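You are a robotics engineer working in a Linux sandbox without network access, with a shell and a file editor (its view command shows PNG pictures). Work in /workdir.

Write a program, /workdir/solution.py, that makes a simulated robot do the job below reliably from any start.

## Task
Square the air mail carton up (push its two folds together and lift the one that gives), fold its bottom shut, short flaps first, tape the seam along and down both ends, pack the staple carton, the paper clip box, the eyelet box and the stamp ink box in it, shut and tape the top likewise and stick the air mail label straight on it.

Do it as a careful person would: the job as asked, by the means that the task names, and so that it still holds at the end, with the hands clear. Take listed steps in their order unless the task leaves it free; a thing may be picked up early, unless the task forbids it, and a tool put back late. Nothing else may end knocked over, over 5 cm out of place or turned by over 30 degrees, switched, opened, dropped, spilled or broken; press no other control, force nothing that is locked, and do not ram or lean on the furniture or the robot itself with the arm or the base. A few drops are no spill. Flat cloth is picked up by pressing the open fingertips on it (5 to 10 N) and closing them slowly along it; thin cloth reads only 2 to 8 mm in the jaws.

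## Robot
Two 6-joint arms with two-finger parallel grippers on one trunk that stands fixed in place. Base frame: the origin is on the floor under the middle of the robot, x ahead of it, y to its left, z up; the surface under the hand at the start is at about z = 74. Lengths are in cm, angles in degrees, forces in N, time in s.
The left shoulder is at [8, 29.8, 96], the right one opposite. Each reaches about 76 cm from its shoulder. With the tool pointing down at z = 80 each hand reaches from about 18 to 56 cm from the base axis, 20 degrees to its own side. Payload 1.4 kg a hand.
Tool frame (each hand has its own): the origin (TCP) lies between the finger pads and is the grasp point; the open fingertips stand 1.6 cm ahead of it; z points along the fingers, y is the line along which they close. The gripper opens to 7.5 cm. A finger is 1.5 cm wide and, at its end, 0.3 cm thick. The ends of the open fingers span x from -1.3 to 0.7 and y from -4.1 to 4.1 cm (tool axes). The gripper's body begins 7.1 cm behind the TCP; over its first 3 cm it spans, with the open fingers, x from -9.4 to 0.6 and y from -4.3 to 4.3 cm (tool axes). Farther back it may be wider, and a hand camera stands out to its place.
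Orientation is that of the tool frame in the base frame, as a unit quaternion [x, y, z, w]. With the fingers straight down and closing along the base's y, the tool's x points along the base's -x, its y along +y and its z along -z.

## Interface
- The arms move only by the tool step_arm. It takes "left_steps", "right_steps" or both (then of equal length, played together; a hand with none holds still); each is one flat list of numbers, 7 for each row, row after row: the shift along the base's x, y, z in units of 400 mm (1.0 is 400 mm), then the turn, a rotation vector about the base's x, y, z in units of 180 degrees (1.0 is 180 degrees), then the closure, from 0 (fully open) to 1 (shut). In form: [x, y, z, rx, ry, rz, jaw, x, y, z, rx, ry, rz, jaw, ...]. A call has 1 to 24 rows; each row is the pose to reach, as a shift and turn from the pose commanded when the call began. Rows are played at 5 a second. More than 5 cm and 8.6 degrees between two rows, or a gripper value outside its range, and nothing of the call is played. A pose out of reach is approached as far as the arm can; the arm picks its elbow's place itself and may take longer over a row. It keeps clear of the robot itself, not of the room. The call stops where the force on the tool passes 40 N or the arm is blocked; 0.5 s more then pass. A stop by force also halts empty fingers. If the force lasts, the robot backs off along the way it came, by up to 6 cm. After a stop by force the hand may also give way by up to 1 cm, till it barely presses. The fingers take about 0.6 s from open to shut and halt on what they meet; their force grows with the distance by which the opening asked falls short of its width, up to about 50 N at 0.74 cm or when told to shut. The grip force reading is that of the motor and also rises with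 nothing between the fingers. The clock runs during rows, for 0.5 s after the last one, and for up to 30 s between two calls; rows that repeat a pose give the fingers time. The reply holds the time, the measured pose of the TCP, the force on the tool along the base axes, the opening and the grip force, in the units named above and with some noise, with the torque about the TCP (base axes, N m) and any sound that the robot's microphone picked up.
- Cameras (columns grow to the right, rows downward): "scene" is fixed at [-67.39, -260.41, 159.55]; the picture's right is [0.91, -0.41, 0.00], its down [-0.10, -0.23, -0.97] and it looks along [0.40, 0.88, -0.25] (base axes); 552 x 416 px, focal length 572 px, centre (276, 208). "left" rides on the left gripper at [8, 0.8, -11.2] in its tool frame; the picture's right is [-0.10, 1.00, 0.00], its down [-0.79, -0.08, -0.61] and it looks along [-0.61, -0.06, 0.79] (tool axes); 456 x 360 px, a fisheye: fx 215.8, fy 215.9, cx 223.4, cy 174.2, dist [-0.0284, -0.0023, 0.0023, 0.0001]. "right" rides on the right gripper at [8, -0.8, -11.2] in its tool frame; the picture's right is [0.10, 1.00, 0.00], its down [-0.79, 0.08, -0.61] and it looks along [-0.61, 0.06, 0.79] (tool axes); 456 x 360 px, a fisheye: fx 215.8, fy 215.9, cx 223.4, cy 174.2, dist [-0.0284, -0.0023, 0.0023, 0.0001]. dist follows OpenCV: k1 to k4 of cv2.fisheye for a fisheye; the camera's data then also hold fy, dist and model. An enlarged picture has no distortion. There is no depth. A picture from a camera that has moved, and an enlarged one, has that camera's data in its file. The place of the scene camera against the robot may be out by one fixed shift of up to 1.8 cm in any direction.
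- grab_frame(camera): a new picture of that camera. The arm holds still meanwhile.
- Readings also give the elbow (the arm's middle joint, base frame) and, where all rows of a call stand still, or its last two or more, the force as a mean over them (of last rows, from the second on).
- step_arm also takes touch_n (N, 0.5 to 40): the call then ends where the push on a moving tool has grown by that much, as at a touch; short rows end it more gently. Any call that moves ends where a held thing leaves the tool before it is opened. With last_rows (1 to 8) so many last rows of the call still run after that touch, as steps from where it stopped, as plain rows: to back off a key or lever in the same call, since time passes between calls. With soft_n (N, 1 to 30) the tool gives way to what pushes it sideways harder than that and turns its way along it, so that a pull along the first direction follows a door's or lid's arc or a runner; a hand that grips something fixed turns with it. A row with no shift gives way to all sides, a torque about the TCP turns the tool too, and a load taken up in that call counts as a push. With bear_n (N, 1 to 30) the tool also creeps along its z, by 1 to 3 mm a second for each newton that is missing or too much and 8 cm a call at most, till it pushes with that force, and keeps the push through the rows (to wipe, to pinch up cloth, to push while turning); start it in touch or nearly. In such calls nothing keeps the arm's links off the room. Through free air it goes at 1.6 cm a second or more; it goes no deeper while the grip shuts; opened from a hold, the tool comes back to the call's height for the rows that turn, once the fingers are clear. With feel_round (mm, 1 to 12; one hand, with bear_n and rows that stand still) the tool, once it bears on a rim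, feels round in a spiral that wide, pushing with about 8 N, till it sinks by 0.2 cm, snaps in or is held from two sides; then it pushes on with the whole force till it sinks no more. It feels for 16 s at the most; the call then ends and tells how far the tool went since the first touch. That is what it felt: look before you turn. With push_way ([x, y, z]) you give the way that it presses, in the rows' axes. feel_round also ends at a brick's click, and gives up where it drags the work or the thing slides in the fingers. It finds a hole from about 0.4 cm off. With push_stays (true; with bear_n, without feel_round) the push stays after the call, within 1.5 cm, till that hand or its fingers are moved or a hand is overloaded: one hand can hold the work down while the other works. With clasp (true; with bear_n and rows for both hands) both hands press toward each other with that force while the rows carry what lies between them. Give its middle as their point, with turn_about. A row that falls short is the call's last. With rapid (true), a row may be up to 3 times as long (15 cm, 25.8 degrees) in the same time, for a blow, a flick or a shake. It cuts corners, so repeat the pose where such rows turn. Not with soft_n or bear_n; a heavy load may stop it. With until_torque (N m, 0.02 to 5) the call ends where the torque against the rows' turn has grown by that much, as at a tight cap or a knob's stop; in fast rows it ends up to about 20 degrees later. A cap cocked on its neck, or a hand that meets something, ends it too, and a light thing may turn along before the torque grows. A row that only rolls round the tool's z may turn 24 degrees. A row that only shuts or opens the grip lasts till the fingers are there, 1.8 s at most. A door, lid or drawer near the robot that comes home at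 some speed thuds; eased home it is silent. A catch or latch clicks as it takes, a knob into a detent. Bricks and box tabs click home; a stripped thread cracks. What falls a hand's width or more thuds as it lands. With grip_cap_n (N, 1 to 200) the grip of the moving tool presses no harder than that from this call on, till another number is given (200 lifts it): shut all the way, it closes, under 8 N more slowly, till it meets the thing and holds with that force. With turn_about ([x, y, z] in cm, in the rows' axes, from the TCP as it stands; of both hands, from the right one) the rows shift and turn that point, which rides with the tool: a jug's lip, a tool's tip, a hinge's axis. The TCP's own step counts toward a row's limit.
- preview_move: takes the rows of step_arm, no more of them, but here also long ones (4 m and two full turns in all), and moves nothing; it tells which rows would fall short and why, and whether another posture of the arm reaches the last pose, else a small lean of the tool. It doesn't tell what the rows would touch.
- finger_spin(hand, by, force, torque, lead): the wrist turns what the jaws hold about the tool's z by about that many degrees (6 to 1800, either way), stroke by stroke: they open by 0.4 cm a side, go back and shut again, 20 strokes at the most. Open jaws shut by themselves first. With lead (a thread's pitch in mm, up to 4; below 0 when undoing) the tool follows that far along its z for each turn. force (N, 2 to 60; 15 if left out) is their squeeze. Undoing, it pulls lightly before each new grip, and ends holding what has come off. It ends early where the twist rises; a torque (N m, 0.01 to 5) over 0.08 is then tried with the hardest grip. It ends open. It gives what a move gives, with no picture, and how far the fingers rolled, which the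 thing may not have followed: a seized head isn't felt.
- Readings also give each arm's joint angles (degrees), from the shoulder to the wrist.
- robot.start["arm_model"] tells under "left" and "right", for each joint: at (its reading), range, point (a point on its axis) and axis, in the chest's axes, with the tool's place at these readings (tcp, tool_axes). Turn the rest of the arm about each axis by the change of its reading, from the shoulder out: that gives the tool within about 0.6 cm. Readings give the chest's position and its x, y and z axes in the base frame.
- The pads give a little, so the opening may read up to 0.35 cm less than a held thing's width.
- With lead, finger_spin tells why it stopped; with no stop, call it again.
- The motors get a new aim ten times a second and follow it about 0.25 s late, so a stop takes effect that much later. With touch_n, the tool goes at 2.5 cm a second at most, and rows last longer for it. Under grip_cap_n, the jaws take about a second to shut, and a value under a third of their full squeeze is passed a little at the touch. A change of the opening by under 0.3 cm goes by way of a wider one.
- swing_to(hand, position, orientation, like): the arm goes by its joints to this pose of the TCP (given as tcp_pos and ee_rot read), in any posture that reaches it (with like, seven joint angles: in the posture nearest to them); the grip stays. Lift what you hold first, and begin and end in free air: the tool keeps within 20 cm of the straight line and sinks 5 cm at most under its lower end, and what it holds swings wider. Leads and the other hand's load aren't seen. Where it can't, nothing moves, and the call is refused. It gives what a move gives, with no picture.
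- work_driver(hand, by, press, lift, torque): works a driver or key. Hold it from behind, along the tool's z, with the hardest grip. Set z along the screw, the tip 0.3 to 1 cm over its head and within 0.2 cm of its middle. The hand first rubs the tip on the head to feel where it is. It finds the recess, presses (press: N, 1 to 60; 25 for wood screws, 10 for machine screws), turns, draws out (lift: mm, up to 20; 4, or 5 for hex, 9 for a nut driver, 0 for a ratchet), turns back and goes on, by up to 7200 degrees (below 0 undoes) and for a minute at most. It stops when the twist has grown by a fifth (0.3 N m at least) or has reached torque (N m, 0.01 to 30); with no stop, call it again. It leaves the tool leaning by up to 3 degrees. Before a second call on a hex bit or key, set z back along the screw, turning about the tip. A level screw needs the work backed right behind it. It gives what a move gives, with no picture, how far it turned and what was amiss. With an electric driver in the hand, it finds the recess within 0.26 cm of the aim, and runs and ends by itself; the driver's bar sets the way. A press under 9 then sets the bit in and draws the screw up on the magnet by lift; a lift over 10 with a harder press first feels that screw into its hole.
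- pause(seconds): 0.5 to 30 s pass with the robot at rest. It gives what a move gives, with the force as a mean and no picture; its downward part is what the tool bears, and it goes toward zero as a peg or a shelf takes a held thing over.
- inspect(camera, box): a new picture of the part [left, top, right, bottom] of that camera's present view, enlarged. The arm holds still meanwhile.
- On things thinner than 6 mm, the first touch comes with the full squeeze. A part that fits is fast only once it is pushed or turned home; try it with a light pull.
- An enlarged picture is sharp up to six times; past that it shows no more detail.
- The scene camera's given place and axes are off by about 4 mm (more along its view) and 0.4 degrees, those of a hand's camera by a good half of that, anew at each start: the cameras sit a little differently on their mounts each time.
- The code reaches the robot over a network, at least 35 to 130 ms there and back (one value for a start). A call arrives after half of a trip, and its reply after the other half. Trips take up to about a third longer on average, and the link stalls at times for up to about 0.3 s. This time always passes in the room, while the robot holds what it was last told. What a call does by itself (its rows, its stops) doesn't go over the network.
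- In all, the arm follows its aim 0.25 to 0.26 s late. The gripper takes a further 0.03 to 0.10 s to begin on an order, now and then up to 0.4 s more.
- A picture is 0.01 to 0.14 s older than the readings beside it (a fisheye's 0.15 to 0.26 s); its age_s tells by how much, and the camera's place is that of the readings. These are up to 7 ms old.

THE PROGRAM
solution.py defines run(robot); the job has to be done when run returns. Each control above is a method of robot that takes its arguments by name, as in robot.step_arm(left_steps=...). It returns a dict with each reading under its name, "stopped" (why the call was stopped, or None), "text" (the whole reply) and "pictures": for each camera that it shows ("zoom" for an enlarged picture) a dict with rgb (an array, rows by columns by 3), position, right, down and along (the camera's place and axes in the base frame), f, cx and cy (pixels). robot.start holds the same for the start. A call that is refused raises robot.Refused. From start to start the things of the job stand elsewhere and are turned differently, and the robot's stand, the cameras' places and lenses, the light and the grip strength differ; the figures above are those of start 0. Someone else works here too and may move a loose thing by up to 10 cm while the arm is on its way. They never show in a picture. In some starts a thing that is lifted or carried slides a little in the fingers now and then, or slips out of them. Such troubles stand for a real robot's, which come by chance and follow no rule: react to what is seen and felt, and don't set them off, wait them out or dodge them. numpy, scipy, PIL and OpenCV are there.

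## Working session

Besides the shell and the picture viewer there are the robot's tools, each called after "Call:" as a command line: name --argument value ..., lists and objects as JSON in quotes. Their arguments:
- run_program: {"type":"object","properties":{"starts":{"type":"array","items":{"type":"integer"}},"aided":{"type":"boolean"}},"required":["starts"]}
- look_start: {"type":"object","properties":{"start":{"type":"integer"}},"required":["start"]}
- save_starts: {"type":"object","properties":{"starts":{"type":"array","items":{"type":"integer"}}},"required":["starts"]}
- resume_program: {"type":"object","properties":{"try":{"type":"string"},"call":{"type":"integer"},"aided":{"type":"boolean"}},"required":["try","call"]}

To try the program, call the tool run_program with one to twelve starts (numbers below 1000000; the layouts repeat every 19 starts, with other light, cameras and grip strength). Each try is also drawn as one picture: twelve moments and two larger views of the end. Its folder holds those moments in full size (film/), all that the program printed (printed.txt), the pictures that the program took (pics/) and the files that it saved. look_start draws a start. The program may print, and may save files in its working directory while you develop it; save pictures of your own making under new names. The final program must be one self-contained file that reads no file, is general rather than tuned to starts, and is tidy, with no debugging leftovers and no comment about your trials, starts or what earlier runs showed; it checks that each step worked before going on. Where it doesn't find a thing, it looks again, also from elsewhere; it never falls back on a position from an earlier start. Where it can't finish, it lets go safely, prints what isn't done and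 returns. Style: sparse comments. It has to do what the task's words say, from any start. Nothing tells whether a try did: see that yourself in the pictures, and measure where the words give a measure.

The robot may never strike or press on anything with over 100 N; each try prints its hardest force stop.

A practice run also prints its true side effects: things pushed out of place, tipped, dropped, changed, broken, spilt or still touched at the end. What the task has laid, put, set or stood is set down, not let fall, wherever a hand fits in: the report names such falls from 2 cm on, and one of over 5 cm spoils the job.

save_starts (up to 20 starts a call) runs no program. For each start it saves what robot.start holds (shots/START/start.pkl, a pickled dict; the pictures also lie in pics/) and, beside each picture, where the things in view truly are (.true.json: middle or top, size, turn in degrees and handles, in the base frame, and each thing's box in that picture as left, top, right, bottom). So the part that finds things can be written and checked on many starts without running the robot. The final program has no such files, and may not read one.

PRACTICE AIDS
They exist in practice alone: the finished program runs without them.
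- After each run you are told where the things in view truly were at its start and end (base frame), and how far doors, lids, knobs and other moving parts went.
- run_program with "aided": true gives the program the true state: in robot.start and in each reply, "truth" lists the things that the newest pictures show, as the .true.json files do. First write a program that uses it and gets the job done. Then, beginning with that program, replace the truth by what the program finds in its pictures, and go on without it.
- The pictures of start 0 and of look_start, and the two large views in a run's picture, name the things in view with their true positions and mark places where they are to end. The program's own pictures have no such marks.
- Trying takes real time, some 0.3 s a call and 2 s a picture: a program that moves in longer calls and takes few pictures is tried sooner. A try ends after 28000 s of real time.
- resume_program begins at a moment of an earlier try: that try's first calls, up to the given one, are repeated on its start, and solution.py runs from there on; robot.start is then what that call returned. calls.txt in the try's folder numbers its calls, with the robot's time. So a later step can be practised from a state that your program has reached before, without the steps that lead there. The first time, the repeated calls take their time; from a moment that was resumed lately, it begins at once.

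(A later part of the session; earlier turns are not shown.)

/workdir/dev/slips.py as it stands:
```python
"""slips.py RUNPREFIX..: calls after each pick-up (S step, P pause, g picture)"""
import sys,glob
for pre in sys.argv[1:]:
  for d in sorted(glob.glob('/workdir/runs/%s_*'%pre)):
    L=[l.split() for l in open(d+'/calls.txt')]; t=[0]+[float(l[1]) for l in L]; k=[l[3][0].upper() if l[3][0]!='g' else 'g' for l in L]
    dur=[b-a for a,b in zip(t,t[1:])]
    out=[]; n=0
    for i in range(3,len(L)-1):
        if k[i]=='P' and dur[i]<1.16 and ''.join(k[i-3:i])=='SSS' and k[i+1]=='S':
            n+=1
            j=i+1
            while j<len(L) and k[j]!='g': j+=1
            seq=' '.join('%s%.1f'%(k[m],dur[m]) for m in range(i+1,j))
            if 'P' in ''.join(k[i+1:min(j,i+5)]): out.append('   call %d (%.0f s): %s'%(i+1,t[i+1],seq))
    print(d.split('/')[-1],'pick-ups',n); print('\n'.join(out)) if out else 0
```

View /workdir/runs/069_start225/film.png

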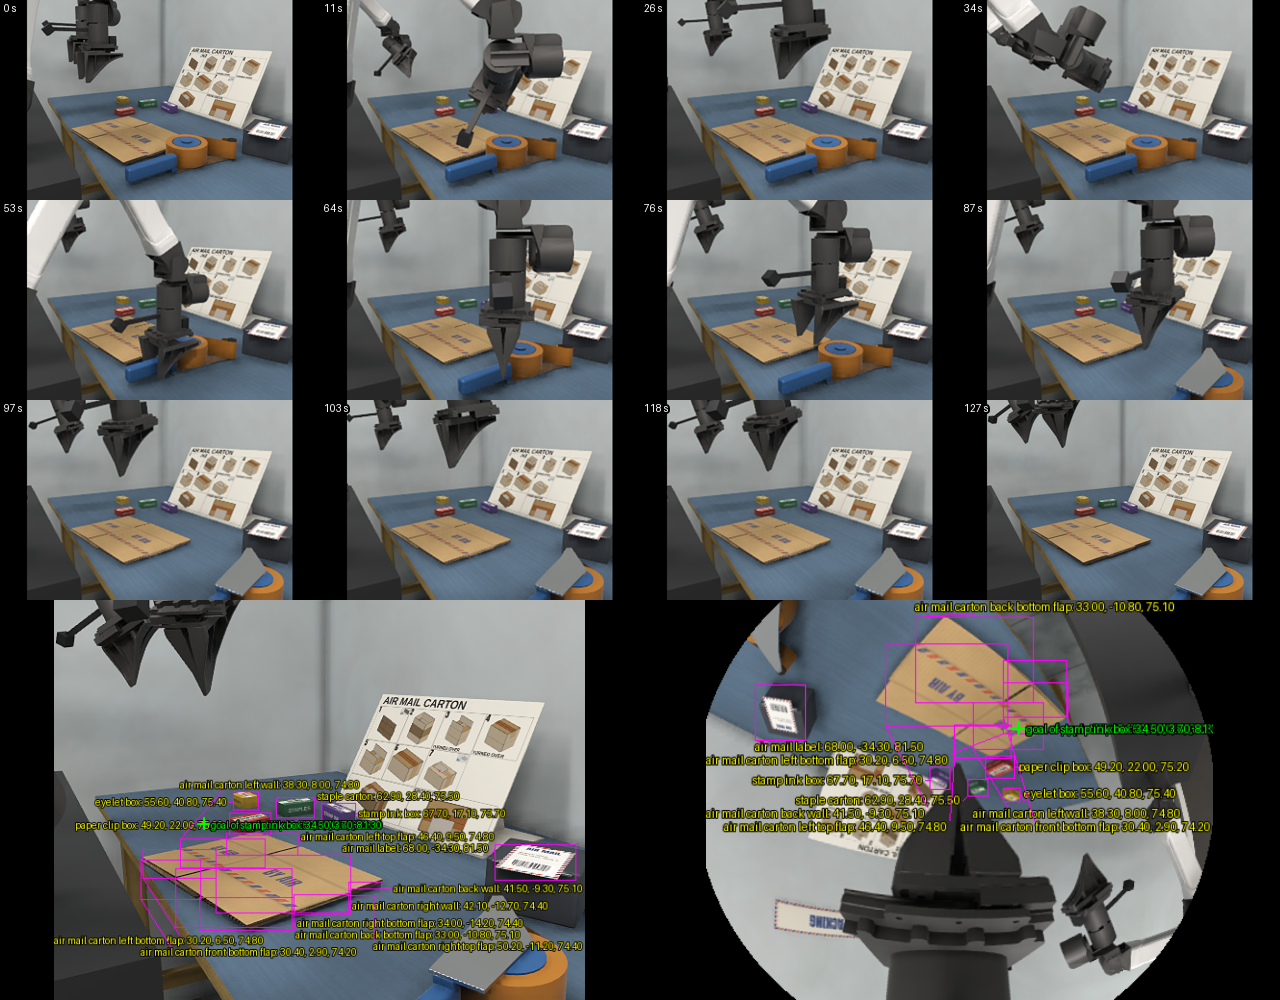

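```bash
cd /workdir && cat src/d_eyes.py src/e_bench.py
```

```text
# ---------------------------------------------------------------- fitting things to pictures

EDGES = np.array([np.roll((0, a, b), k) for k in range(3) for a in (-1, 1) for b in (-1, 1)], float)
EDGE_WAYS = np.repeat(np.eye(3), 4, axis=0)
VIEW_DOUBT = vec(0.15, 0.15, 0.15, 0.25, 0.25, 0.25)
GRAIN = 0.12
OWN_WRIST = np.s_[300:355, 195:255]
FROM_AFAR = (30, 20, 14, 9, 6, 4, 3)


def shades(rgb):
    """Warmth, greenness and lightness of each pixel, as logarithms."""
    r, g, b = np.moveaxis(np.log(cv2.GaussianBlur(rgb.astype(np.float32), (0, 0), 0.8) + 6), 2, 0)
    return r - b, g - (r + b) / 2, (r + g + b) / 3


def colour_cast(rgb):
    """The warmth and greenness that a hand camera gives to grey: that of its own wrist, and of all that looks like it."""
    warm, green, light = shades(rgb)
    cast = [np.median(shade[OWN_WRIST]) for shade in (warm, green)]
    for _ in range(3):
        grey = (np.abs(warm - cast[0]) < 0.17) & (np.abs(green - cast[1]) < 0.08) & (light > 3.3)
        weight = np.exp(light[grey]) ** 2
        cast = [np.average(shade[grey], weights=weight) for shade in (warm, green)]
    return cast


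def entry(boxes, eye, rays):
    """How far along each ray each box begins; infinite where it is missed."""
    inverse = np.linalg.inv(boxes[:, :, :3])
    start = np.einsum("bij,bj->bi", inverse, eye - boxes[:, :, 3])
    way = np.einsum("bij,nj->nbi", inverse, rays) + 1e-12
    near, far = (-np.sign(way) - start) / way, (np.sign(way) - start) / way
    near, far = near.max(axis=2), far.min(axis=2)
    return np.where((near < far) & (far > 0), near, np.inf)


class View:
    """A picture, its colour classes, its camera, and the balls that may hide things from it."""

    def __init__(self, picture, cast, balls=NOTHING):
        self.lens, self.balls = picture, balls
        self.pose = Pose(picture["position"], np.column_stack([picture[k] for k in ("right", "down", "along")]))
        self.rgb = picture["rgb"]
        warm, green, light = shades(picture["rgb"])
        warm, green = warm - cast[0], green - cast[1]
        table = (warm < -0.18) & (warm > -0.6) & (np.abs(green) < 0.1) & (light > 3.3)
        level = np.median(light[table]) if table.sum() > 300 else 4.4
        lit, plain = light > 2.9, np.abs(green) < 0.12
        self.masks = {"table": table & (light > level - 0.6),
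                      "card": lit & (warm > 0.2) & (green < 0.06 + 0.2 * warm),
                      "orange": lit & (warm > 0.8) & (green > -0.08) & (green < 0.22 * warm),
                      "yellow": (warm > 0.55) & (green > 0.25 * warm) & (light > level - 0.7),
                      "green": lit & (green > 0.16) & (warm < 0.15), "purple": lit & (green < -0.16) & (warm < 0.05),
                      "red": lit & (green < -0.16) & (warm > 0.35), "blue": lit & (warm < -0.62),
                      "white": (light > level + 0.2) & (np.abs(warm) < 0.35),
                      "dark": light < level + 0.2, "black": plain & (light < level - 0.45) & (np.abs(warm) < 0.16) | ~lit}
        self.masks = {name: mask * np.uint8(255) for name, mask in self.masks.items()}

    def pixels(self, points):
        x, y, z = np.moveaxis((points - self.pose.p) @ self.pose.R, -1, 0)
        lens = self.lens
        if lens.get("model") == "fisheye":
            r = np.hypot(x, y) + 1e-9
            angle = np.minimum(np.arctan2(r, z), 1.5)
            scale = angle * np.polyval([*lens["dist"][::-1], 1], angle ** 2) / r
        else:
            scale = 1 / np.maximum(z, 1e-3)
        return np.stack([lens["cx"] + lens["f"] * x * scale, lens["cy"] + lens["f"] * y * scale], -1)

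    def read(self, image, pixels):
        pixels = pixels.astype(np.float32)
        values = cv2.remap(image, pixels[..., 0], pixels[..., 1], cv2.INTER_LINEAR, borderMode=cv2.BORDER_REPLICATE)
        return values / 255

    def shows(self, points):
        """Which points lie in the picture with no part of the robot before them."""
        pixels, rays = self.pixels(points), points - self.pose.p
        depth = np.linalg.norm(rays, axis=1)
        inside = np.all((pixels > 2) & (pixels < np.array(self.rgb.shape[1::-1]) - 3), axis=1)
        if self.lens.get("model") == "fisheye":
            inside &= np.linalg.norm(pixels - (self.lens["cx"], self.lens["cy"]), axis=1) < 218
        offsets = self.balls[:, :3] - self.pose.p
        along = (rays / depth[:, None]) @ offsets.T
        hit = ((offsets ** 2).sum(axis=1) - along ** 2 < self.balls[:, 3] ** 2) & (along > 0) & (along < depth[:, None] + 1)
        return inside & ~hit.any(axis=1)

    def outline(self, colours, boxes, spacing=5):
        """Points on the thing's visible outline: box number, place in that box, point, and a pixel's step outward."""
        eye, boxes = self.pose.p, boxes[:len(colours)]
        seen_from = np.einsum("bij,bj->bi", np.linalg.inv(boxes[:, :, :3]), eye - boxes[:, :, 3])
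        which, edge = np.nonzero((seen_from[:, None] * EDGES > 1).sum(axis=2) == 1)
        ways = np.einsum("nij,nj->ni", boxes[which, :, :3], EDGE_WAYS[edge])
        rays = np.einsum("nij,nj->ni", boxes[which, :, :3], EDGES[edge]) + boxes[which, :, 3] - eye
        span = 2 * self.lens["f"] * np.linalg.norm(np.cross(ways, rays), axis=1) / (rays ** 2).sum(axis=1)
        count = np.minimum(np.round(span / spacing + 0.1), 40).astype(int)
        t = np.concatenate([(2 * np.arange(n) + 1) / max(n, 1) - 1 for n in count] + [[]])
        which, edge, ways = (np.repeat(a, count, axis=0) for a in (which, edge, ways))
        local = EDGES[edge] + t[:, None] * EDGE_WAYS[edge]
        arms = np.einsum("nij,nj->ni", boxes[which, :, :3], local)
        points = arms + boxes[which, :, 3]
        out = np.cross(ways, points - eye)
        grain = np.maximum(np.linalg.norm(points - eye, axis=1) / self.lens["f"], GRAIN)
        out *= (np.sign((out * arms).sum(axis=1)) * grain / np.linalg.norm(out, axis=1))[:, None]
        hits = entry(boxes, eye, points + 0.7 * out - eye)
        alike = colours[which][:, None] == colours
        keep = ~(np.isfinite(hits) & (alike | (hits < 0.985))).any(axis=1) & self.shows(points)
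        return which[keep], local[keep], points[keep], out[keep]

    def edges(self, colours, points, out, reach):
        """How many pixels outward each point's colour ends: very many if nowhere, not a number if it is hidden."""
        steps = np.arange(-reach - 4, reach + 5)
        pixels = self.pixels(points[:, None] + steps[:, None] * out[:, None])
        inside = np.zeros(pixels.shape[:2])
        for colour in set(colours):
            inside[colours == colour] = self.read(self.masks[colour], pixels[colours == colour])
        sums = np.cumsum(inside, axis=1)
        drop = (2 * sums[:, 3:-5] - sums[:, :-8] - sums[:, 6:-2]) / 3
        best = np.argmax(drop * (1 - 0.35 * np.abs(steps[4:-4]) / reach), axis=1)
        rows = np.arange(len(points))
        rgb = self.read(self.rgb, pixels)[rows[:, None], best[:, None] + np.arange(8)]
        near, far = rgb[:, :2].mean(axis=1), rgb[:, 6:].mean(axis=1)
        change = (near - far) / (((near - far) ** 2).sum(axis=1)[:, None] + 1e-5)
        share = np.einsum("nki,ni->nk", rgb[:, 1:7] - far[:, None], change)
        found = steps[4:-4][best] - 3.5 + np.clip(share, -0.2, 1.2).sum(axis=1)
        dark = self.read(self.masks["black"], pixels)[rows[:, None], best[:, None] + np.arange(5, 8)].mean(axis=1)
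        hidden = (dark > 0.5) & (colours != "white") | ~self.shows(points + (found + 2)[:, None] * out)
        return np.where(drop[rows, best] < 0.55, 1e3, np.where(hidden, np.nan, found))

    def moved(self, by):
        view = copy.copy(self)
        view.pose = Pose(self.pose.p + by[:3], turn(by[3:]) @ self.pose.R)
        return view


class Fit:
    """Moves things, each within its spreads, and cameras, within their doubt, till outlines and pictures agree."""

    def __init__(self, things, spreads, views, reaches=(20, 14, 9, 6, 4, 3), doubt=None, twists=0):
        doubt = np.diag(np.tile(VIEW_DOUBT, len(views)) ** 2) if doubt is None else doubt
        spreads = [np.pad(np.array(s, float), (0, 6 + len(t.shape) - len(s))) for s, t in zip(spreads, things)]
        starts = np.cumsum([0] + [len(s) for s in spreads] + [6] * len(views))
        parts = [slice(a, b) for a, b in zip(starts, starts[1:])]
        prior = block_diag(np.diag(np.maximum(np.concatenate(spreads), 1e-4) ** -2), np.linalg.inv(doubt))
        x = np.zeros(starts[-1])
        x[starts[len(things)]:] = twists
        for reach in reaches:
            rows, misses, owners, colours = [np.zeros((0, len(x)))], [[]], [[]], [np.zeros(0, str)]
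            for i, first in enumerate(things):
                thing = first.stepped(x[parts[i]])
                boxes = thing.boxes()
                bends = {k: thing.stepped(np.eye(len(spreads[i]))[k]).boxes() - boxes
                         for k in np.flatnonzero(spreads[i]) if k > 5}
                for part, view in zip(parts[len(things):], views):
                    view = view.moved(x[part])
                    which, local, points, out = view.outline(thing.colours, boxes)
                    if len(which) < 4:
                        continue
                    miss = view.edges(thing.colours[which], points, out, reach)
                    normal, row = out / (out ** 2).sum(axis=1)[:, None], np.zeros((len(which), len(x)))
                    row[:, part] = -np.hstack([normal, np.radians(np.cross(points - view.pose.p, normal))])
                    row[:, starts[i]:starts[i] + 6] = np.hstack([normal, np.radians(np.cross(points - thing.pose.p, normal))])
                    for k, bend in bends.items():
                        row[:, starts[i] + k] = np.einsum("ni,nij,nj->n", normal, bend[which], np.c_[local, np.ones(len(local))])
                    seen = np.isfinite(miss)
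                    rows.append(row[seen])
                    misses.append(miss[seen])
                    owners.append(np.full(seen.sum(), i))
                    colours.append(thing.colours[which][seen])
            rows, misses, owners, colours = map(np.concatenate, (rows, misses, owners, colours))
            step = np.zeros(len(x))
            for slack in (1.2, 0.6, 0.35, 0.25):
                weights = 0.5 / (1 + ((misses - rows @ step) / max(slack * reach, 1.0)) ** 2) ** 2
                information = rows.T @ (rows * weights[:, None]) + prior
                step = np.linalg.solve(information, rows.T @ (weights * misses) - prior @ x)
            x = x + step
        close = np.abs(misses - rows @ step) < 1.5
        self.things = [thing.stepped(x[part]) for thing, part in zip(things, parts)]
        self.twists = x[starts[len(things)]:]
        self.counts = [close[owners == i].sum() for i in range(len(things))]
        self.shares = [min(close[mine].sum() / (mine.sum() + 2)
                           for mine in (owners == i) & (colours == np.unique(t.colours)[:, None])) for i, t in enumerate(things)]
        self.thing, self.count, self.share = self.things[0], self.counts[0], self.shares[0]
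        self.trust = min((n >= 14) * share / t.sure for t, n, share in zip(things, self.counts, self.shares))
        self.sure = self.trust >= 1


def probed(views, spots, R, probes):
    """For each spot, how well all probes (points, colours) of a thing that stands there meet their colours.

    Views that show the bare table in the place of the first probe count against the spot."""
    score, bare = 0.0, 1.0
    for view in views:
        shares = []
        for points, colours in [*probes, (probes[0][0], ["table"])]:
            pixels = view.pixels(spots[:, None] + np.array(points, float) @ R.T)
            inside = np.all((pixels > 0) & (pixels < np.array(view.rgb.shape[1::-1]) - 1), axis=2)
            shares.append(np.mean(inside * np.max([view.read(view.masks[c], pixels) for c in colours], axis=0), axis=1))
        score, bare = score + np.prod(shares[:-1], axis=0), bare + shares[-1]
    return score / bare


def find(thing, spread, views, radius, yaws, step=1.5, tries=3, doubt=None):
    """The best fit of the thing within the radius of its pose, turned by one of the yaws."""
    marks = np.arange(-(radius // step), radius // step + 1) * step
    spots = thing.pose.p + [(x, y, 0) for x in marks for y in marks if np.hypot(x, y) <= radius]
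    spots = spots[(spots[:, 0] > 10) & (spots[:, 0] < 95)]
    turns = [rot(Z, yaw) @ thing.pose.R for yaw in yaws]
    probes = thing.probes or [(np.concatenate([b[:, 3] + 0.7 * EDGES[::3] @ b[:, :3].T for b in thing.build(thing.shape)]),
                               thing.colours[:1])]
    if len(spots) > 400:
        spots = spots[np.argsort(-np.max([probed(views, spots, R, probes) for R in turns[::3]], axis=0))[:200]]
    scores = np.array([probed(views, spots, R, probes) for R in turns])
    fits = []
    for _ in range(tries):
        k, i = np.unravel_index(np.argmax(scores), scores.shape)
        fits.append(Fit([thing.at(Pose(spots[i], turns[k]))], [spread], views, doubt=doubt))
        scores[np.ix_(np.abs(wrap(np.array(yaws) - yaws[k])) < 25, np.linalg.norm(spots - spots[i], axis=1) < 4)] = -1e9
        if fits[-1].share > 0.85:
            break
    return max(fits, key=lambda fit: fit.count * fit.share)


def locate(thing, spread, views, radius, yaws):
    """The thing's fit where it should be, or else the best one round about: of a box, on edge or on another one too."""
    fit = Fit([thing], [spread], views)
    if radius and not fit.sure:
        fit = find(thing, spread, views, radius, yaws)
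    if fit.share > 0.75 or not thing.sides:
        return fit

    def tried(side, rise=0.0, spread=spread):
        return find(side.at(grounded(fit.thing.pose).shifted(rise * Z)), spread, views, 5, range(-80, 100, 20), 1.0)

    fits = [fit] + [other for other in map(tried, thing.sides) if len(views) > 1 or other.share > 0.75]
    if len(views) > 1:
        stacked, free = (tried(thing.sides[0], 2.8, spread) for spread in ((3, 3, 1, 0, 0, 10), (3, 3, 1.5, 15, 15, 10)))
        fits += [stacked] * int(stacked.thing.pose.p[2] > TABLE + 1.8) + [free] * int(leans(free.thing))
    return max(fits, key=lambda fit: fit.count * fit.share * (
        0.55 if leans(fit.thing) else 0.8 if on_edge(fit.thing) else 0.85 if perched(fit.thing) else 1))


class Eyes:
    """Takes pictures and sets their cameras where they truly are."""

    def __init__(self, arms):
        self.arms, pictures = arms, arms.robot.start["pictures"]
        self.casts = {h: colour_cast(pictures[h]["rgb"]) for h in HANDS}
        self.mounts = {h: arms.read(h).inv() @ View(pictures[h], self.casts[h]).pose for h in HANDS}

    def view(self, hand, held=NOTHING):
        for _ in range(4):
            view = View(self.arms.robot.grab_frame(camera=hand)["pictures"][hand], self.casts[hand])
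            view.hand, view.tool = hand, view.pose @ self.mounts[hand].inv()
            if view.tool.near(self.arms.read(hand), 0.3, 0.3):
                break
            self.arms.wait(0.7)
        other = arm_balls(OTHER[hand], self.arms.pose(OTHER[hand]), self.arms.width(OTHER[hand]))
        view.others = np.vstack([other, held]) + (0, 0, 0, 1)
        view.fingers = hand_balls(hand, round(self.arms.width(hand), 1))[6:] + (0, 0, 0, 0.6)
        return self.righted(view)

    def righted(self, view):
        flaws, view = self.arms.flaws[view.hand], copy.copy(view)
        tool = flaws.true(view.tool)
        view.pose = tool @ self.mounts[view.hand] @ flaws.seat
        view.balls = np.vstack([placed(tool, view.fingers), view.others])
        return view

    def calibrate(self, things, spreads, views, reaches):
        """Fits the things together with both arms' flaws."""
        arms = self.arms
        known = np.concatenate([arms.flaws[h].values for h in HANDS])
        arms.flaws = {h: Flaws(h) for h in HANDS}
        views = [self.righted(view) for view in views]
        levers = np.vstack([np.kron([view.hand == h for h in HANDS], arms.flaws[view.hand].levers(view.tool, view.pose))
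                            for view in views])
        variances = np.tile(Flaws.SPREAD, 2) ** 2
        doubt = levers * variances @ levers.T + 0.4 * np.diag(np.tile(VIEW_DOUBT, len(views)) ** 2)
        fit = Fit(things, spreads, views, reaches, doubt, levers @ known)
        values = variances * (levers.T @ np.linalg.solve(doubt, fit.twists))
        arms.flaws = {h: Flaws(h, part) for h, part in zip(HANDS, np.split(values, 2))}
        arms.want = {h: arms.pose(h) for h in HANDS}
        return fit


# ---------------------------------------------------------------- keeping track of the things

SURVEY = ((28, 36, 102, 0, 80), (38, 34, 107, 0, 60), (31, 20, 104, -52, 68), (37, 33, 90, -1, 50, 48, 12),
          (41, 16, 89, -3, 86, -7, 105), (40, 14, 90, 16, 35, 12, 81), (36, 18, 87, -23, 101, 19, -103),
          (34, 15, 98, -5, 26, 41, -96))
LOOKOUTS = ((29, 32, 101, -27, 72), (28, 36, 102, 0, 80), (38, 34, 107, 0, 60), (27, 22, 105, -45, 62))
LYING = np.column_stack([Y, Z, X])
ON_TABLE = (3, 3, 0, 0, 0, 10)
GUN_HEIGHT, LABEL_HEIGHT = TABLE + 2.9, TABLE + 7.5


def mottle(views, points):
    """How much the colour changes along a row of points."""
    total = 0.0
    for view in views:
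        red, _, blue = view.read(view.rgb, view.pixels(points)[None])[0].T
        total += np.abs(np.diff((red - blue)[view.shows(points)])).sum()
    return total


class Bench:
    """The arms, the eyes and what is known of the table."""

    def __init__(self, robot):
        self.arms = Arms(robot)
        self.room, self.eyes = Room(self.arms), Eyes(self.arms)
        self.things, self.carried, self.grips = self.room.things, {}, {}
        self.near = self.left_end = self.right_end = self.spot = self.flat_spot = self.gun_home = self.gun_park = None

    def views(self, hands=HANDS, hiding=HANDS):
        held = np.vstack([NOTHING] + [placed(self.arms.pose(h), self.room.held[h]) for h in hiding])
        return [self.eyes.view(h, held) for h in hands]

    def look_from(self, place, hands=HANDS):
        hands = [h for h in hands if not len(self.room.held[h])]
        self.room.travel(**{h: stance(h, *place) for h in hands}, opening=0, hold=1)
        return self.views(hands)

    def survey(self):
        """Finds the things and, from how they look out of many postures, the arms' flaws."""
        wanted = {"gun": (GUN.at(Pose((50, -20, GUN_HEIGHT))), range(-180, 180, 12)),
                  "label": (LABEL.at(Pose((55, -25, LABEL_HEIGHT))), range(-80, 81, 10)),
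                  "poster": (POSTER.at(Pose((60, 0, TABLE))), range(-30, 31, 10)),
                  **{name: (small_box(name).at(Pose((45, 20, TABLE))), range(0, 180, 20)) for name in BOXES}}
        for places, enough in ((SURVEY, 1), (LOOKOUTS[::-1] + SURVEY[3:], 0.93), (SURVEY, 0.85)):
            views = [view for place in places for view in self.look_from(place)]
            carton = find(FLAT_CARTON.at(Pose((42, 14, TABLE + 7.38), LYING)), ON_TABLE, views[:6], 40, range(-90, 90, 10),
                          step=2.5, doubt=np.diag(np.tile((0.6, 0.6, 0.6, 2, 2, 2), 6) ** 2)).thing
            carton = self.eyes.calibrate([carton], [ON_TABLE], views, (40, 30, 20, 14, 9, 6)).thing
            views = [self.eyes.righted(view) for view in views]
            bottom, top = (mottle(views, carton.pose @ lattice(np.linspace(-23, 9, 80), (-6.2,), (z,))) for z in (-4.3, 4.3))
            if top > bottom:
                carton = carton.at(carton.pose.turned(Z, 180, carton.pose @ (-7, 0, 0)))
            found = {"carton": carton}
            for name, (thing, yaws) in wanted.items():
                found[name] = find(thing, ON_TABLE, views[:8], 55, yaws).thing
            fit = self.eyes.calibrate(list(found.values()), [ON_TABLE] * len(found), views, (12, 9, 6, 4, 3))
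            if fit.trust >= enough:
                self.things.update(zip(found, fit.things))
                return self.map_table([self.eyes.righted(view) for view in views[:8]])
        raise Failed("not all things were found")

    def map_table(self, views):
        xs, ys = np.arange(8.0, 50), np.arange(-85.0, 86)
        rows = [lattice((x,), ys, (TABLE,)) for x in xs]
        seen = np.array([np.max([v.shows(row) * v.read(v.masks["table"], v.pixels(row)[None])[0] for v in views], axis=0)
                         for row in rows])
        first = np.argmax(seen[:, np.abs(ys) < 55].mean(axis=1) > 0.45)
        ends = ys[seen[first + 3:first + 15].mean(axis=0) > 0.5]
        self.near, self.right_end, self.left_end = xs[first], ends[0], ends[-1]
        self.room.fixed = {"table": [box((self.near + 37, 0, TABLE - 2), (76, 180, 4))],
                           "walls": [box((self.near + 76, 0, 100), (2, 180, 80)),
                                     box((50, self.left_end + 1, 100), (120, 2, 80))],
                           "feeder": FEEDER.at(self.things["label"].pose).boxes(),
                           "stand": POSTER_STAND.at(self.things["poster"].pose).boxes()}
        self.room.halfway["left"] = HOME["left"].shifted(max(self.near - 20, 0) * X)
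        foot = self.things["poster"].pose @ lattice((0,), np.linspace(-21, 21, 43), (0,))
        far = foot[np.abs(foot[:, 1]) < 13, 0].min(initial=99)
        self.spot = vec(min(max(42, self.near + 13), far - 14.5), 2, TABLE)

    def see(self, name, views, spread=ON_TABLE, radius=13, yaws=range(-45, 46, 15)):
        """Whether the views show the thing where it should be or round about; notes its place."""
        fit = locate(self.things[name], spread, views, radius, yaws)
        if fit.sure:
            self.things[name] = fit.thing
        return fit.sure

    def seek(self, name, spread=ON_TABLE, others=()):
        """Looks for the thing, as it should be or in one of these other states, from one lookout after the other."""
        views, states = [], [self.things[name], *others]
        for place, enough in zip(LOOKOUTS, (1, 0.97, 0.92, 0.85)):
            views += self.look_from(place)
            for reach in [(13, range(-45, 46, 15)), (55, range(-180, 180, 15))][:1 + (place != LOOKOUTS[0])]:
                fit = max((locate(state, spread, views, *reach) for state in states), key=lambda fit: fit.share)
                if fit.trust >= enough:
                    self.things[name] = fit.thing
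                    return views
        raise Failed(f"the {name} is not to be seen")

    def hover(self, name, plan, opening, spread=ON_TABLE):
        """Takes the hands to the poses that plan() gives for the thing; says whether it is still where it was."""
        before, goals = self.things[name], plan()
        self.room.travel(**goals, opening=opening, hold=1)
        views = self.views(HANDS if name == "carton" else goals)
        if not (self.see(name, views, spread) and before.pose.near(self.things[name].pose, 1.5, 5)):
            self.seek(name, spread)
        if not before.pose.near(self.things[name].pose, 2.5, 8):
            return False
        goals = plan()
        if not all(goal.near(self.arms.want[h], 2.5, 10) for h, goal in goals.items()):
            self.room.travel(**goals, opening=opening)
        return True

    def follow(self, name, plan, opening, spread=ON_TABLE):
        """Hovers over the thing, wherever it has been moved to."""
        if not any(self.hover(name, plan, opening, spread) for _ in range(4)):
            raise Failed(f"the {name} does not stay where it is seen")

    def both(self, path, **options):
        return self.arms.move(**{h: path(h) for h in HANDS}, **options)
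```

```bash
cd /workdir && cat runs/069_start225/calls.txt | cut -c1-200; cat src/f_carry.py; cat dev/pc.py; python3 dev/slips.py 069
```

```text
1 3.0 s step_arm
2 3.1 s grab_frame
3 3.2 s grab_frame
4 5.0 s step_arm
5 5.0 s grab_frame
6 5.2 s grab_frame
7 8.2 s step_arm
8 8.3 s grab_frame
9 8.4 s grab_frame
10 11.0 s step_arm
11 11.2 s grab_frame
12 11.3 s grab_frame
13 15.4 s step_arm
14 19.0 s step_arm
15 19.1 s grab_frame
16 19.2 s grab_frame
17 22.3 s step_arm
18 22.4 s grab_frame
19 22.6 s grab_frame
20 26.4 s step_arm
21 30.1 s step_arm
22 30.2 s grab_frame
23 30.3 s grab_frame
24 34.5 s step_arm
25 34.6 s grab_frame
26 34.7 s grab_frame
27 46.6 s step_arm
28 49.9 s step_arm
29 50.0 s grab_frame
30 51.2 s step_arm
31 52.9 s step_arm
32 53.9 s step_arm
33 55.0 s pause
34 57.0 s step_arm
35 58.2 s step_arm
36 59.5 s pause
37 64.0 s step_arm
38 64.9 s step_arm
39 66.1 s step_arm
40 68.9 s step_arm
41 70.2 s pause
42 71.2 s step_arm
43 72.5 s pause
44 73.5 s step_arm
45 73.6 s grab_frame
46 73.7 s grab_frame
47 76.2 s step_arm
48 76.3 s grab_frame
49 77.6 s step_arm
50 79.2 s step_arm
51 80.2 s step_arm
52 81.3 s pause
53 83.3 s step_arm
54 85.5 s step_arm
55 86.8 s pause
56 91.4 s step_arm
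57 92.2 s step_arm
58 93.4 s step_arm
59 96.2 s step_arm
60 97.5 s pause
61 98.5 s step_arm
62 99.9 s pause
63 100.9 s step_arm
64 101.0 s grab_frame
65 101.1 s grab_frame
66 103.2 s step_arm
67 103.3 s grab_frame
68 103.4 s grab_frame
69 106.0 s step_arm
70 106.1 s grab_frame
71 106.2 s grab_frame
72 109.8 s step_arm
73 110.0 s grab_frame
74 110.1 s grab_frame
75 114.7 s step_arm
76 114.8 s grab_frame
77 117.9 s step_arm
78 118.0 s grab_frame
79 118.1 s grab_frame
80 120.3 s step_arm
81 120.4 s grab_frame
82 120.5 s grab_frame
83 123.0 s step_arm
84 123.1 s grab_frame
85 123.2 s grab_frame
86 126.8 s step_arm
87 126.9 s grab_frame
88 127.0 s grab_frame


# ---------------------------------------------------------------- carrying the tape gun and the boxes

GUN_BALLS = np.vstack([beads((-28, 3.15, 0), (-17, 3.15, 0), 1.5, 5), beads((-4, 2, 0), (-0.5, 0.3, 0), 2.4, 2),
                       [(*(ROLL + 3.1 * flat(a)), 2.6) for a in range(0, 360, 45)]])
GUN_MIDDLE, GUN_WEIGHT, HANDLE = vec(-12, 4.5, 0), 4.5, 2.2
FORWARD = [Pose((-22.6, 3.15, height), down(0, lean)) for lean, height in ((0, -0.5), (-8, 0.3), (10, -0.7))]
BACKWARD = Pose((-19.4, 3.15, -0.7), down(180))
HANDY = vec(40, 32, TABLE)

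# In the carton: the box's place along and across the seam and its tilt; the hand's lean and its place along the box.
SLOTS = {"staple carton": (2.3, 1.2, 1, -1, 2.3), "paper clip box": (-6.0, 1.8, 8.5, 31, 0.2),
         "eyelet box": (-6.4, -3.8, -19, 34, 0.2), "stamp ink box": (1.4, -4.2, -18, -5, 0.9)}


def way_up(pose, balls, rise):
    """From the table up into the air, out from under the robot's beam first where that is needed."""
    out = max(0, 17.5 - (placed(pose, balls) @ (1, 0, 0, -1)).min()) * X
    return [pose.shifted(by) for by in ([0.3 * Z, out + 0.3 * Z] if out[0] else []) + [out + rise * Z]]


def holds(bench, hand, width):
    return abs(bench.arms.width(hand) - width) < 1


def take_up(bench, hand, name, grip, balls, weight, rise, width, **squeeze):
    """Grips the thing under the hand and lifts it; says whether it has come along."""
    arms, at = bench.arms, bench.things[name].pose @ grip
    wide, balls = arms.opening[hand], placed(grip.inv(), balls)
    if not (arms.go(hand, at.shifted(2.5 * Z), speed=14) or arms.go(hand, at, speed=4, hold=1)):
        arms.grip(hand, 0, **squeeze)
        if holds(bench, hand, width):
            bench.room.held[hand], arms.load[hand] = balls, (weight[0] * Z, grip.inv() @ weight[1])
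            arms.wait(0.5)
            stopped = arms.go(hand, way_up(at, balls, rise), speed=9)
            if holds(bench, hand, width):
                if not stopped:
                    bench.carried[name], bench.grips[hand] = bench.things.pop(name), grip
                    return True
                arms.go(hand, at, speed=8)
    let_go(bench, hand, wide)
    arms.go(hand, at.shifted(rise * Z))
    return False


def let_go(bench, hand, opening):
    arms = bench.arms
    bench.room.held[hand], arms.load[hand], arms.point[hand] = NOTHING, (np.zeros(3), TIP), TIP
    arms.go(hand, arms.want[hand])
    arms.grip(hand, opening, grip_cap_n=200)


def set_down(bench, hand, name, pose, grip, rise, width, opening):
    """Carries the held thing to the pose and leaves it there; says whether it stayed in the hand so long."""
    arms, end = bench.arms, pose @ grip
    *low, high = way_up(end, bench.room.held[hand], rise)
    bench.room.travel(**{hand: high}, speed=15, spin=30)
    kept = holds(bench, hand, width)
    if kept:
        arms.go(hand, (low[-1] if low else end).shifted(2 * Z), speed=12)
        arms.go(hand, low[::-1] + [end], speed=4, hold=1)
    let_go(bench, hand, opening)
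    if kept:
        arms.shift(hand, rise * Z)
    bench.things[name] = bench.carried.pop(name).at(pose)
    return kept


def gun_grip(bench, grips, poses):
    """The easiest of the grips for the gun at all these poses."""
    return bench.room.easiest("right", grips, lambda grip: [(pose @ grip).shifted(z * Z) for pose in poses for z in (0, 10)],
                              but=("gun", "carton", "table"), opening=5.5, enough=2.2)


def take_gun(bench, grips, goals=()):
    """Picks the gun up; returns the grip, or None if it has been moved or has not come along."""
    def grip():
        return gun_grip(bench, grips, [bench.things["gun"].pose, *goals])[0]

    if bench.hover("gun", lambda: {"right": (bench.things["gun"].pose @ grip()).shifted(10 * Z)}, 5.5):
        chosen, bench.gun_home = grip(), bench.gun_home or bench.things["gun"].pose
        if take_up(bench, "right", "gun", chosen, GUN_BALLS, (GUN_WEIGHT, GUN_MIDDLE), 11, HANDLE):
            return chosen
    return None


def lay_gun(bench, goal, grip):
    """Sets the held gun down and says whether it is then seen to lie at the goal."""
    if not (set_down(bench, "right", "gun", goal, grip, 11, HANDLE, 5.5) and bench.see("gun", bench.views(["right"]))):
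        bench.seek("gun")
    return goal.near(bench.things["gun"].pose, 2.5, 10)


def move_gun(bench, goal):
    """Takes the gun to the goal, by way of its parking place where no grip serves both ends."""
    grips = FORWARD + [BACKWARD]
    for _ in range(7):
        pose = bench.things["gun"].pose
        stop = goal if pose.near(bench.gun_park, 3, 12) or gun_grip(bench, grips, [pose, goal])[1] > 0.3 else bench.gun_park
        if (grip := take_gun(bench, grips, [stop])) and lay_gun(bench, stop, grip) and stop is goal:
            return
    raise Failed("the tape gun could not be moved")


def draw_gun(bench):
    """Picks the gun up the way round that taping needs."""
    for _ in range(5):
        pose = bench.things["gun"].pose
        if not pose.near(bench.gun_park, 3, 12) and gun_grip(bench, [BACKWARD], [pose])[1] < 1:
            move_gun(bench, bench.gun_park)
        if take_gun(bench, [BACKWARD]):
            return
    raise Failed("the tape gun could not be picked up")


def parking_place(bench):
    """A place aside for the gun, turned so far that it can be gripped from either end."""
    best, lane = (None, -np.inf), work_room(bench, "right")
    obstacles = bench.room.obstacles(("gun", "carton", "table"))
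    places = lattice(np.arange(bench.near + 6, 50, 2), np.arange(-30, bench.right_end + 8, -2), range(25, 75, 6))
    costs = 0.02 * np.linalg.norm(places[:, :2] - (36, -38), axis=1)
    for (x, y, yaw), cost in zip(places[np.argsort(costs)], np.sort(costs)):
        pose = Pose((x, y, GUN_HEIGHT), rot(Z, yaw)) @ Pose(-ROLL)
        balls = placed(pose, GUN_BALLS)
        score = min(clear_of(balls, obstacles), apart(balls, lane) + 0.5, margin("right", pose @ BACKWARD) / 8, 2.5)
        if "carton" in bench.things:
            score = min(score, clear_of(balls, bench.things["carton"].boxes()))
        if score - cost > best[1]:
            score = min(score, gun_grip(bench, [BACKWARD], [pose])[1], gun_grip(bench, FORWARD[:1], [pose])[1])
            best = max(best, (pose, score - cost), key=lambda pair: pair[1])
    return best[0]


def box_opening(thing):
    return min(OPEN, thing.shape[1] + 2.8)


def box_balls(thing):
    length, width, height = thing.shape
    return beads((-length / 3, 0, height / 2), (length / 3, 0, height / 2), width / 2, 3)


def seek_boxes(bench, name):
    """Looks for the box, and at the others, which it may have struck."""
    views = bench.seek(name)
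    for other in BOXES.keys() & bench.things.keys() - {name}:
        bench.see(other, views, yaws=range(-90, 90, 15))


def box_grips(thing, lean, along, skew=0, tilt=0):
    """A grip across the box from either end."""
    height = max(thing.shape[2] - 1.7, 0.8) + 0.06 * abs(tilt)
    return [Pose(R=rot(Z, end)) @ tip(vec(along, 0, height), down(skew, lean) @ rot(X, tilt)) for end in (0, 180)]


def easiest_grip(bench, name, thing, grips):
    low = (name, "table") + ("carton",) * int(bench.things["carton"].shape[0] < 45)
    return bench.room.easiest("left", grips, lambda grip: [(thing.pose @ grip).shifted(z * Z) for z in (0.3, 7)],
                              but=low, opening=box_opening(thing), enough=1.8, also=[BERTH])


def packing_grip(bench, name, thing):
    return easiest_grip(bench, name, thing, box_grips(thing, *SLOTS[name][3:]))


def any_grip(bench, name, thing):
    """The most upright grip that has room, and that room."""
    slants = itertools.product((0, 15, -15, 30, 40, 48), (0, 15, -15), (0, 8, -8))
    return easiest_grip(bench, name, thing, [
        grip for lean, skew, tilt in sorted(slants, key=lambda slant: np.abs(slant) @ (1, 1.5, 4))
        for grip in box_grips(thing, lean, (1.9 - thing.shape[0] / 2) * (lean > 30), skew, tilt)])


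def take_box(bench, name, choose):
    """Picks the box up with the grip that is chosen for it; returns that grip, or None if the box has not come along."""
    def grip():
        return choose(bench, name, bench.things[name])

    if not bench.hover(name, lambda: {"left": (bench.things[name].pose @ grip()[0]).shifted(7 * Z)},
                       box_opening(bench.things[name])) or on_edge(bench.things[name]) or leans(bench.things[name]):
        return None
    (chosen, ease), (_, width, height), balls = grip(), bench.things[name].shape, box_balls(bench.things[name])
    if ease > 0.3 and take_up(bench, "left", name, chosen, balls, (1.0, height / 2 * Z), 7, width, grip_cap_n=25):
        return chosen
    seek_boxes(bench, name)
    return None


def hooking(bench, name):
    """Where the fingertips catch behind a far box, and where they pull it."""
    thing = bench.things[name]
    pull = unit(HANDY - thing.pose.p)
    behind = np.min(thing.shape[:2] / 2 / (np.abs(pull @ thing.pose.R)[:2] + 1e-6)) + 0.6
    return thing.pose.p + (thing.shape[2] - 0.6) * Z - behind * pull, 10 * pull


def sliding(bench, name):
    """Where the fingertips press on a box that lies too near something else, and where they pull it."""
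    thing, obstacles = bench.things[name], bench.room.obstacles((name, "table"))

    def merit(pull):
        rooms = [clear_of(placed(thing.pose.shifted(t * pull), box_balls(thing)), obstacles) for t in (0.3, 0.65, 1)]
        end = thing.pose.p + pull
        return np.minimum(rooms, (1, 2, 4.5)).sum() - 0.2 * np.linalg.norm(end - HANDY) + min(end[0] - bench.near - 5, 0)

    return thing.pose @ (thing.shape[2] * Z), max((7 * flat(angle) for angle in range(0, 360, 20)), key=merit)


def tipping(bench, name):
    """Where the fingertips press on a box that stands on edge, and where they pull it over."""
    pose, height = bench.things[name].pose, bench.things[name].shape[2]
    obstacles = bench.room.obstacles((name, "table"))
    pull = max((pose.R[:, 1], -pose.R[:, 1]), key=lambda pull: pull @ unit(HANDY - pose.p)
               + min(clear_of(beads(pose.p + 4 * pull, pose.p + (height + 1) * pull, 2, 2), obstacles), 3))
    return pose.p + height * Z + 0.6 * pull, height * (0.9 * pull - 0.3 * Z)


def drag_box(bench, name, way, opening=0.0, press=2.0):
    arms = bench.arms

    def stroke():
        top, pull = way(bench, name)
        points = [top + 6 * Z, top, top + pull]
        leans = [facing("left", heading(top - (6, 30, 0)), pitch, 0, roll)
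                 for roll in (0, 70, -70) for pitch in (75, 60, 50, 42)[opening > 0:]]
        leans += [facing("left", 0, pitch, 0, roll) for pitch in (100, 110, 120) for roll in (-45, 45, -80, 80)]
        R = bench.room.easiest("left", leans, lambda R: [tip(p, R) for p in points], (name,), opening, 2, [BERTH])[0]
        return [tip(p, R) for p in points]

    if not bench.hover(name, lambda: {"left": stroke()[0]}, opening):
        return
    (_, top, end), thing = stroke(), bench.things[name]
    pull = (end.p - top.p) * (1, 1, 0)
    if not arms.go("left", [top, (top, -(press + 0.5) * Z)], speed=6, hold=1):
        arms.go("left", (end, 2 * unit(pull) - press * Z), speed=5)
    arms.go("left", [arms.want["left"].shifted(-0.7 * unit(pull)), arms.want["left"].shifted(7 * Z - unit(pull))])
    bench.things[name] = thing.sides[0].at(grounded(thing.pose).shifted(0.9 * pull))
    seek_boxes(bench, name)


def readiness(bench, name, thing):
    """Over 1 where the box is out of the carton's way and can be gripped as it is to be packed."""
    return min(thing.pose.p[1] - 27, clear_of(work_room(bench, "left"), thing.boxes()), packing_grip(bench, name, thing)[1])


def free_spot(bench, name, grip):
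    thing, best = bench.carried[name], (None, -np.inf)
    others = [bench.things[other].pose.p for other in BOXES if other in bench.things] + [vec(0, 0, 0)]
    spots = lattice(np.arange(max(bench.near + 5, 27), 56, 2), np.arange(31, bench.left_end - 6, 2), (TABLE,))
    costs = 0.3 * np.maximum(11 - cdist(spots, others).min(axis=1), 0) + 0.01 * np.linalg.norm(spots - (46, 34, TABLE), axis=1)
    for spot, cost in zip(spots[np.argsort(costs)], np.sort(costs)):
        if 1.8 - cost > best[1]:
            there = thing.at(Pose(spot, rot(Z, heading(spot - (6, 30, 0)) - heading(grip.R[:, 1]) + 90)))
            score = min(readiness(bench, name, there), easiest_grip(bench, name, there, [grip])[1], 1.8)
            best = max(best, (there.pose, score - cost), key=lambda pair: pair[1])
    return best[0]


def put_aside(bench, name, grip):
    thing = bench.carried[name]
    if not (set_down(bench, "left", name, free_spot(bench, name, grip), grip, 7, thing.shape[1], box_opening(thing))
            and bench.see(name, bench.views(["left"]))):
        seek_boxes(bench, name)


def stage_box(bench, name, ready):
    """Moves the box till it lies so that ready() gives over 1 for it."""
    for _ in range(10):
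        thing = bench.things[name]
        if on_edge(thing):
            drag_box(bench, name, tipping)
        elif not perched(thing) and ready(thing) > 1:
            return
        elif not leans(thing) and any_grip(bench, name, thing)[1] >= 1:
            if grip := take_box(bench, name, any_grip):
                put_aside(bench, name, grip)
        elif thing.pose.p[0] < 55 or perched(thing):
            drag_box(bench, name, sliding, press=4.5)
        else:
            drag_box(bench, name, hooking, opening=2.5)
    raise Failed(f"the {name} could not be brought within reach")


def choose_spots(bench):
    """Draws the places for opening the carton and for working on it away from the label feeder as far as need be."""
    feeder, far = np.concatenate([bench.room.fixed["feeder"], bench.things["label"].boxes()]), bench.spot[0]

    def tried(place):
        y, flat_x, flat_y = place
        bench.spot, bench.flat_spot = vec(far, y, TABLE), vec(flat_x, flat_y, TABLE)
        rooms = [min(clear_of(balls, feeder), 2.7) for balls in np.split(work_room(bench, "right"), 5)]
        overhang = max(bench.near + 13 - flat_x, 0)
        return sum(rooms) - 0.3 * (y + overhang + max(flat_y - 3, 0)) + 0.15 * flat_x - 0.05 * flat_y

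    depths = [x for x in far - np.arange(7) if x == far or x >= max(bench.near + 11, 36)]
    tried(max(lattice((2, 3, 4), depths, range(-2, 7)), key=tried))


def make_room(bench):
    choose_spots(bench)
    bench.room.travel(**HOME)
    bench.gun_park = parking_place(bench)
    move_gun(bench, bench.gun_park)
    bench.room.travel(right=HOME["right"])
    for name in sorted(BOXES, key=lambda name: bench.things[name].pose.p[0]):
        stage_box(bench, name, lambda thing: readiness(bench, name, thing))
"""pc.py cols scale RUN:first:last ...: a run's pictures between two calls"""
import sys,cv2,numpy as np,glob
cols,k=int(sys.argv[1]),float(sys.argv[2]); ims=[]
for a in sys.argv[3:]:
    run,lo,hi=a.split(':'); d=glob.glob('/workdir/runs/'+run)[0]
    g=[int(l.split()[0]) for l in open(d+'/calls.txt') if 'grab' in l]
    fs=sorted(glob.glob(d+'/pics/*.png'))[3:]
    for c,f in zip(g,fs):
        if int(lo)<=c<=int(hi):
            im=cv2.resize(cv2.imread(f),None,fx=k,fy=k,interpolation=cv2.INTER_AREA); cv2.putText(im,'%s c%d %s'%(d[-3:],c,f.split('_')[-1][0]),(2,12),0,.45,(0,255,255),1); ims.append(im)
    ims+=[ims[0]*0]*(-len(ims)%cols)
cv2.imwrite('/workdir/pics/m.png',np.vstack([np.hstack(ims[i:i+cols]) for i in range(0,len(ims),cols)]))
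069_start224 pick-ups 12
   call 76 (116 s): S2.1 P1.2 S0.8 S1.2 S0.7 S3.0 P1.3 S1.0 P1.2 S1.0
   call 179 (302 s): S1.9 S5.6 S5.2 P1.5
   call 376 (692 s): S1.9 S4.7 S4.2 P1.6
069_start225 pick-ups 2
   call 33 (55 s): S2.0 S1.2 P1.3 S4.5 S0.9 S1.2 S2.8 P1.3 S1.0 P1.3 S1.0
   call 52 (81 s): S2.0 S2.2 P1.3 S4.6 S0.8 S1.2 S2.8 P1.3 S1.0 P1.4 S1.0
069_start226 pick-ups 9
   call 177 (309 s): S2.1 S5.8 S5.4 P1.7
   call 370 (704 s): S2.0 S4.6 S4.3 P1.6
069_start227 pick-ups 12
   call 175 (301 s): S2.0 S5.7 S5.4 P1.6
   call 380 (692 s): S1.9 S4.7 S4.1 P1.6
069_start228 pick-ups 9
   call 161 (279 s): S2.1 S5.8 S5.4 P1.6
   call 356 (684 s): S2.0 S4.6 S4.2 P1.7
069_start229 pick-ups 8
   call 358 (700 s): S2.0 S5.9 S5.4 P1.7
069_start230 pick-ups 9
   call 377 (694 s): S2.2 S5.7 S5.4 P1.6
069_start231 pick-ups 11
   call 167 (300 s): S2.1 S5.7 S5.9 P1.3 P1.3 S1.0 P1.6
   call 381 (712 s): S2.1 S4.5 S4.3 P1.6
069_start232 pick-ups 9
   call 137 (253 s): S2.0 S5.4 S5.0 P1.6
   call 333 (655 s): S2.1 S4.6 S4.2 P1.6
069_start233 pick-ups 10
   call 169 (279 s): S1.9 S5.8 S5.4 P1.5
   call 370 (678 s): S2.0 S4.6 S4.1 P1.6
069_start234 pick-ups 11
   call 180 (302 s): S2.0 S5.4 S5.0 P1.6
   call 263 (475 s): S1.4 S2.7 P1.3 S4.9
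069_start235 pick-ups 14
   call 156 (274 s): S1.9 S5.7 S5.4 P1.6
   call 280 (514 s): S1.4 S3.1 P1.3 S4.9
   call 422 (759 s): S2.0 S4.6 S4.1 P1.6
   call 442 (794 s): S2.0 S4.4 S4.2 P1.5
```

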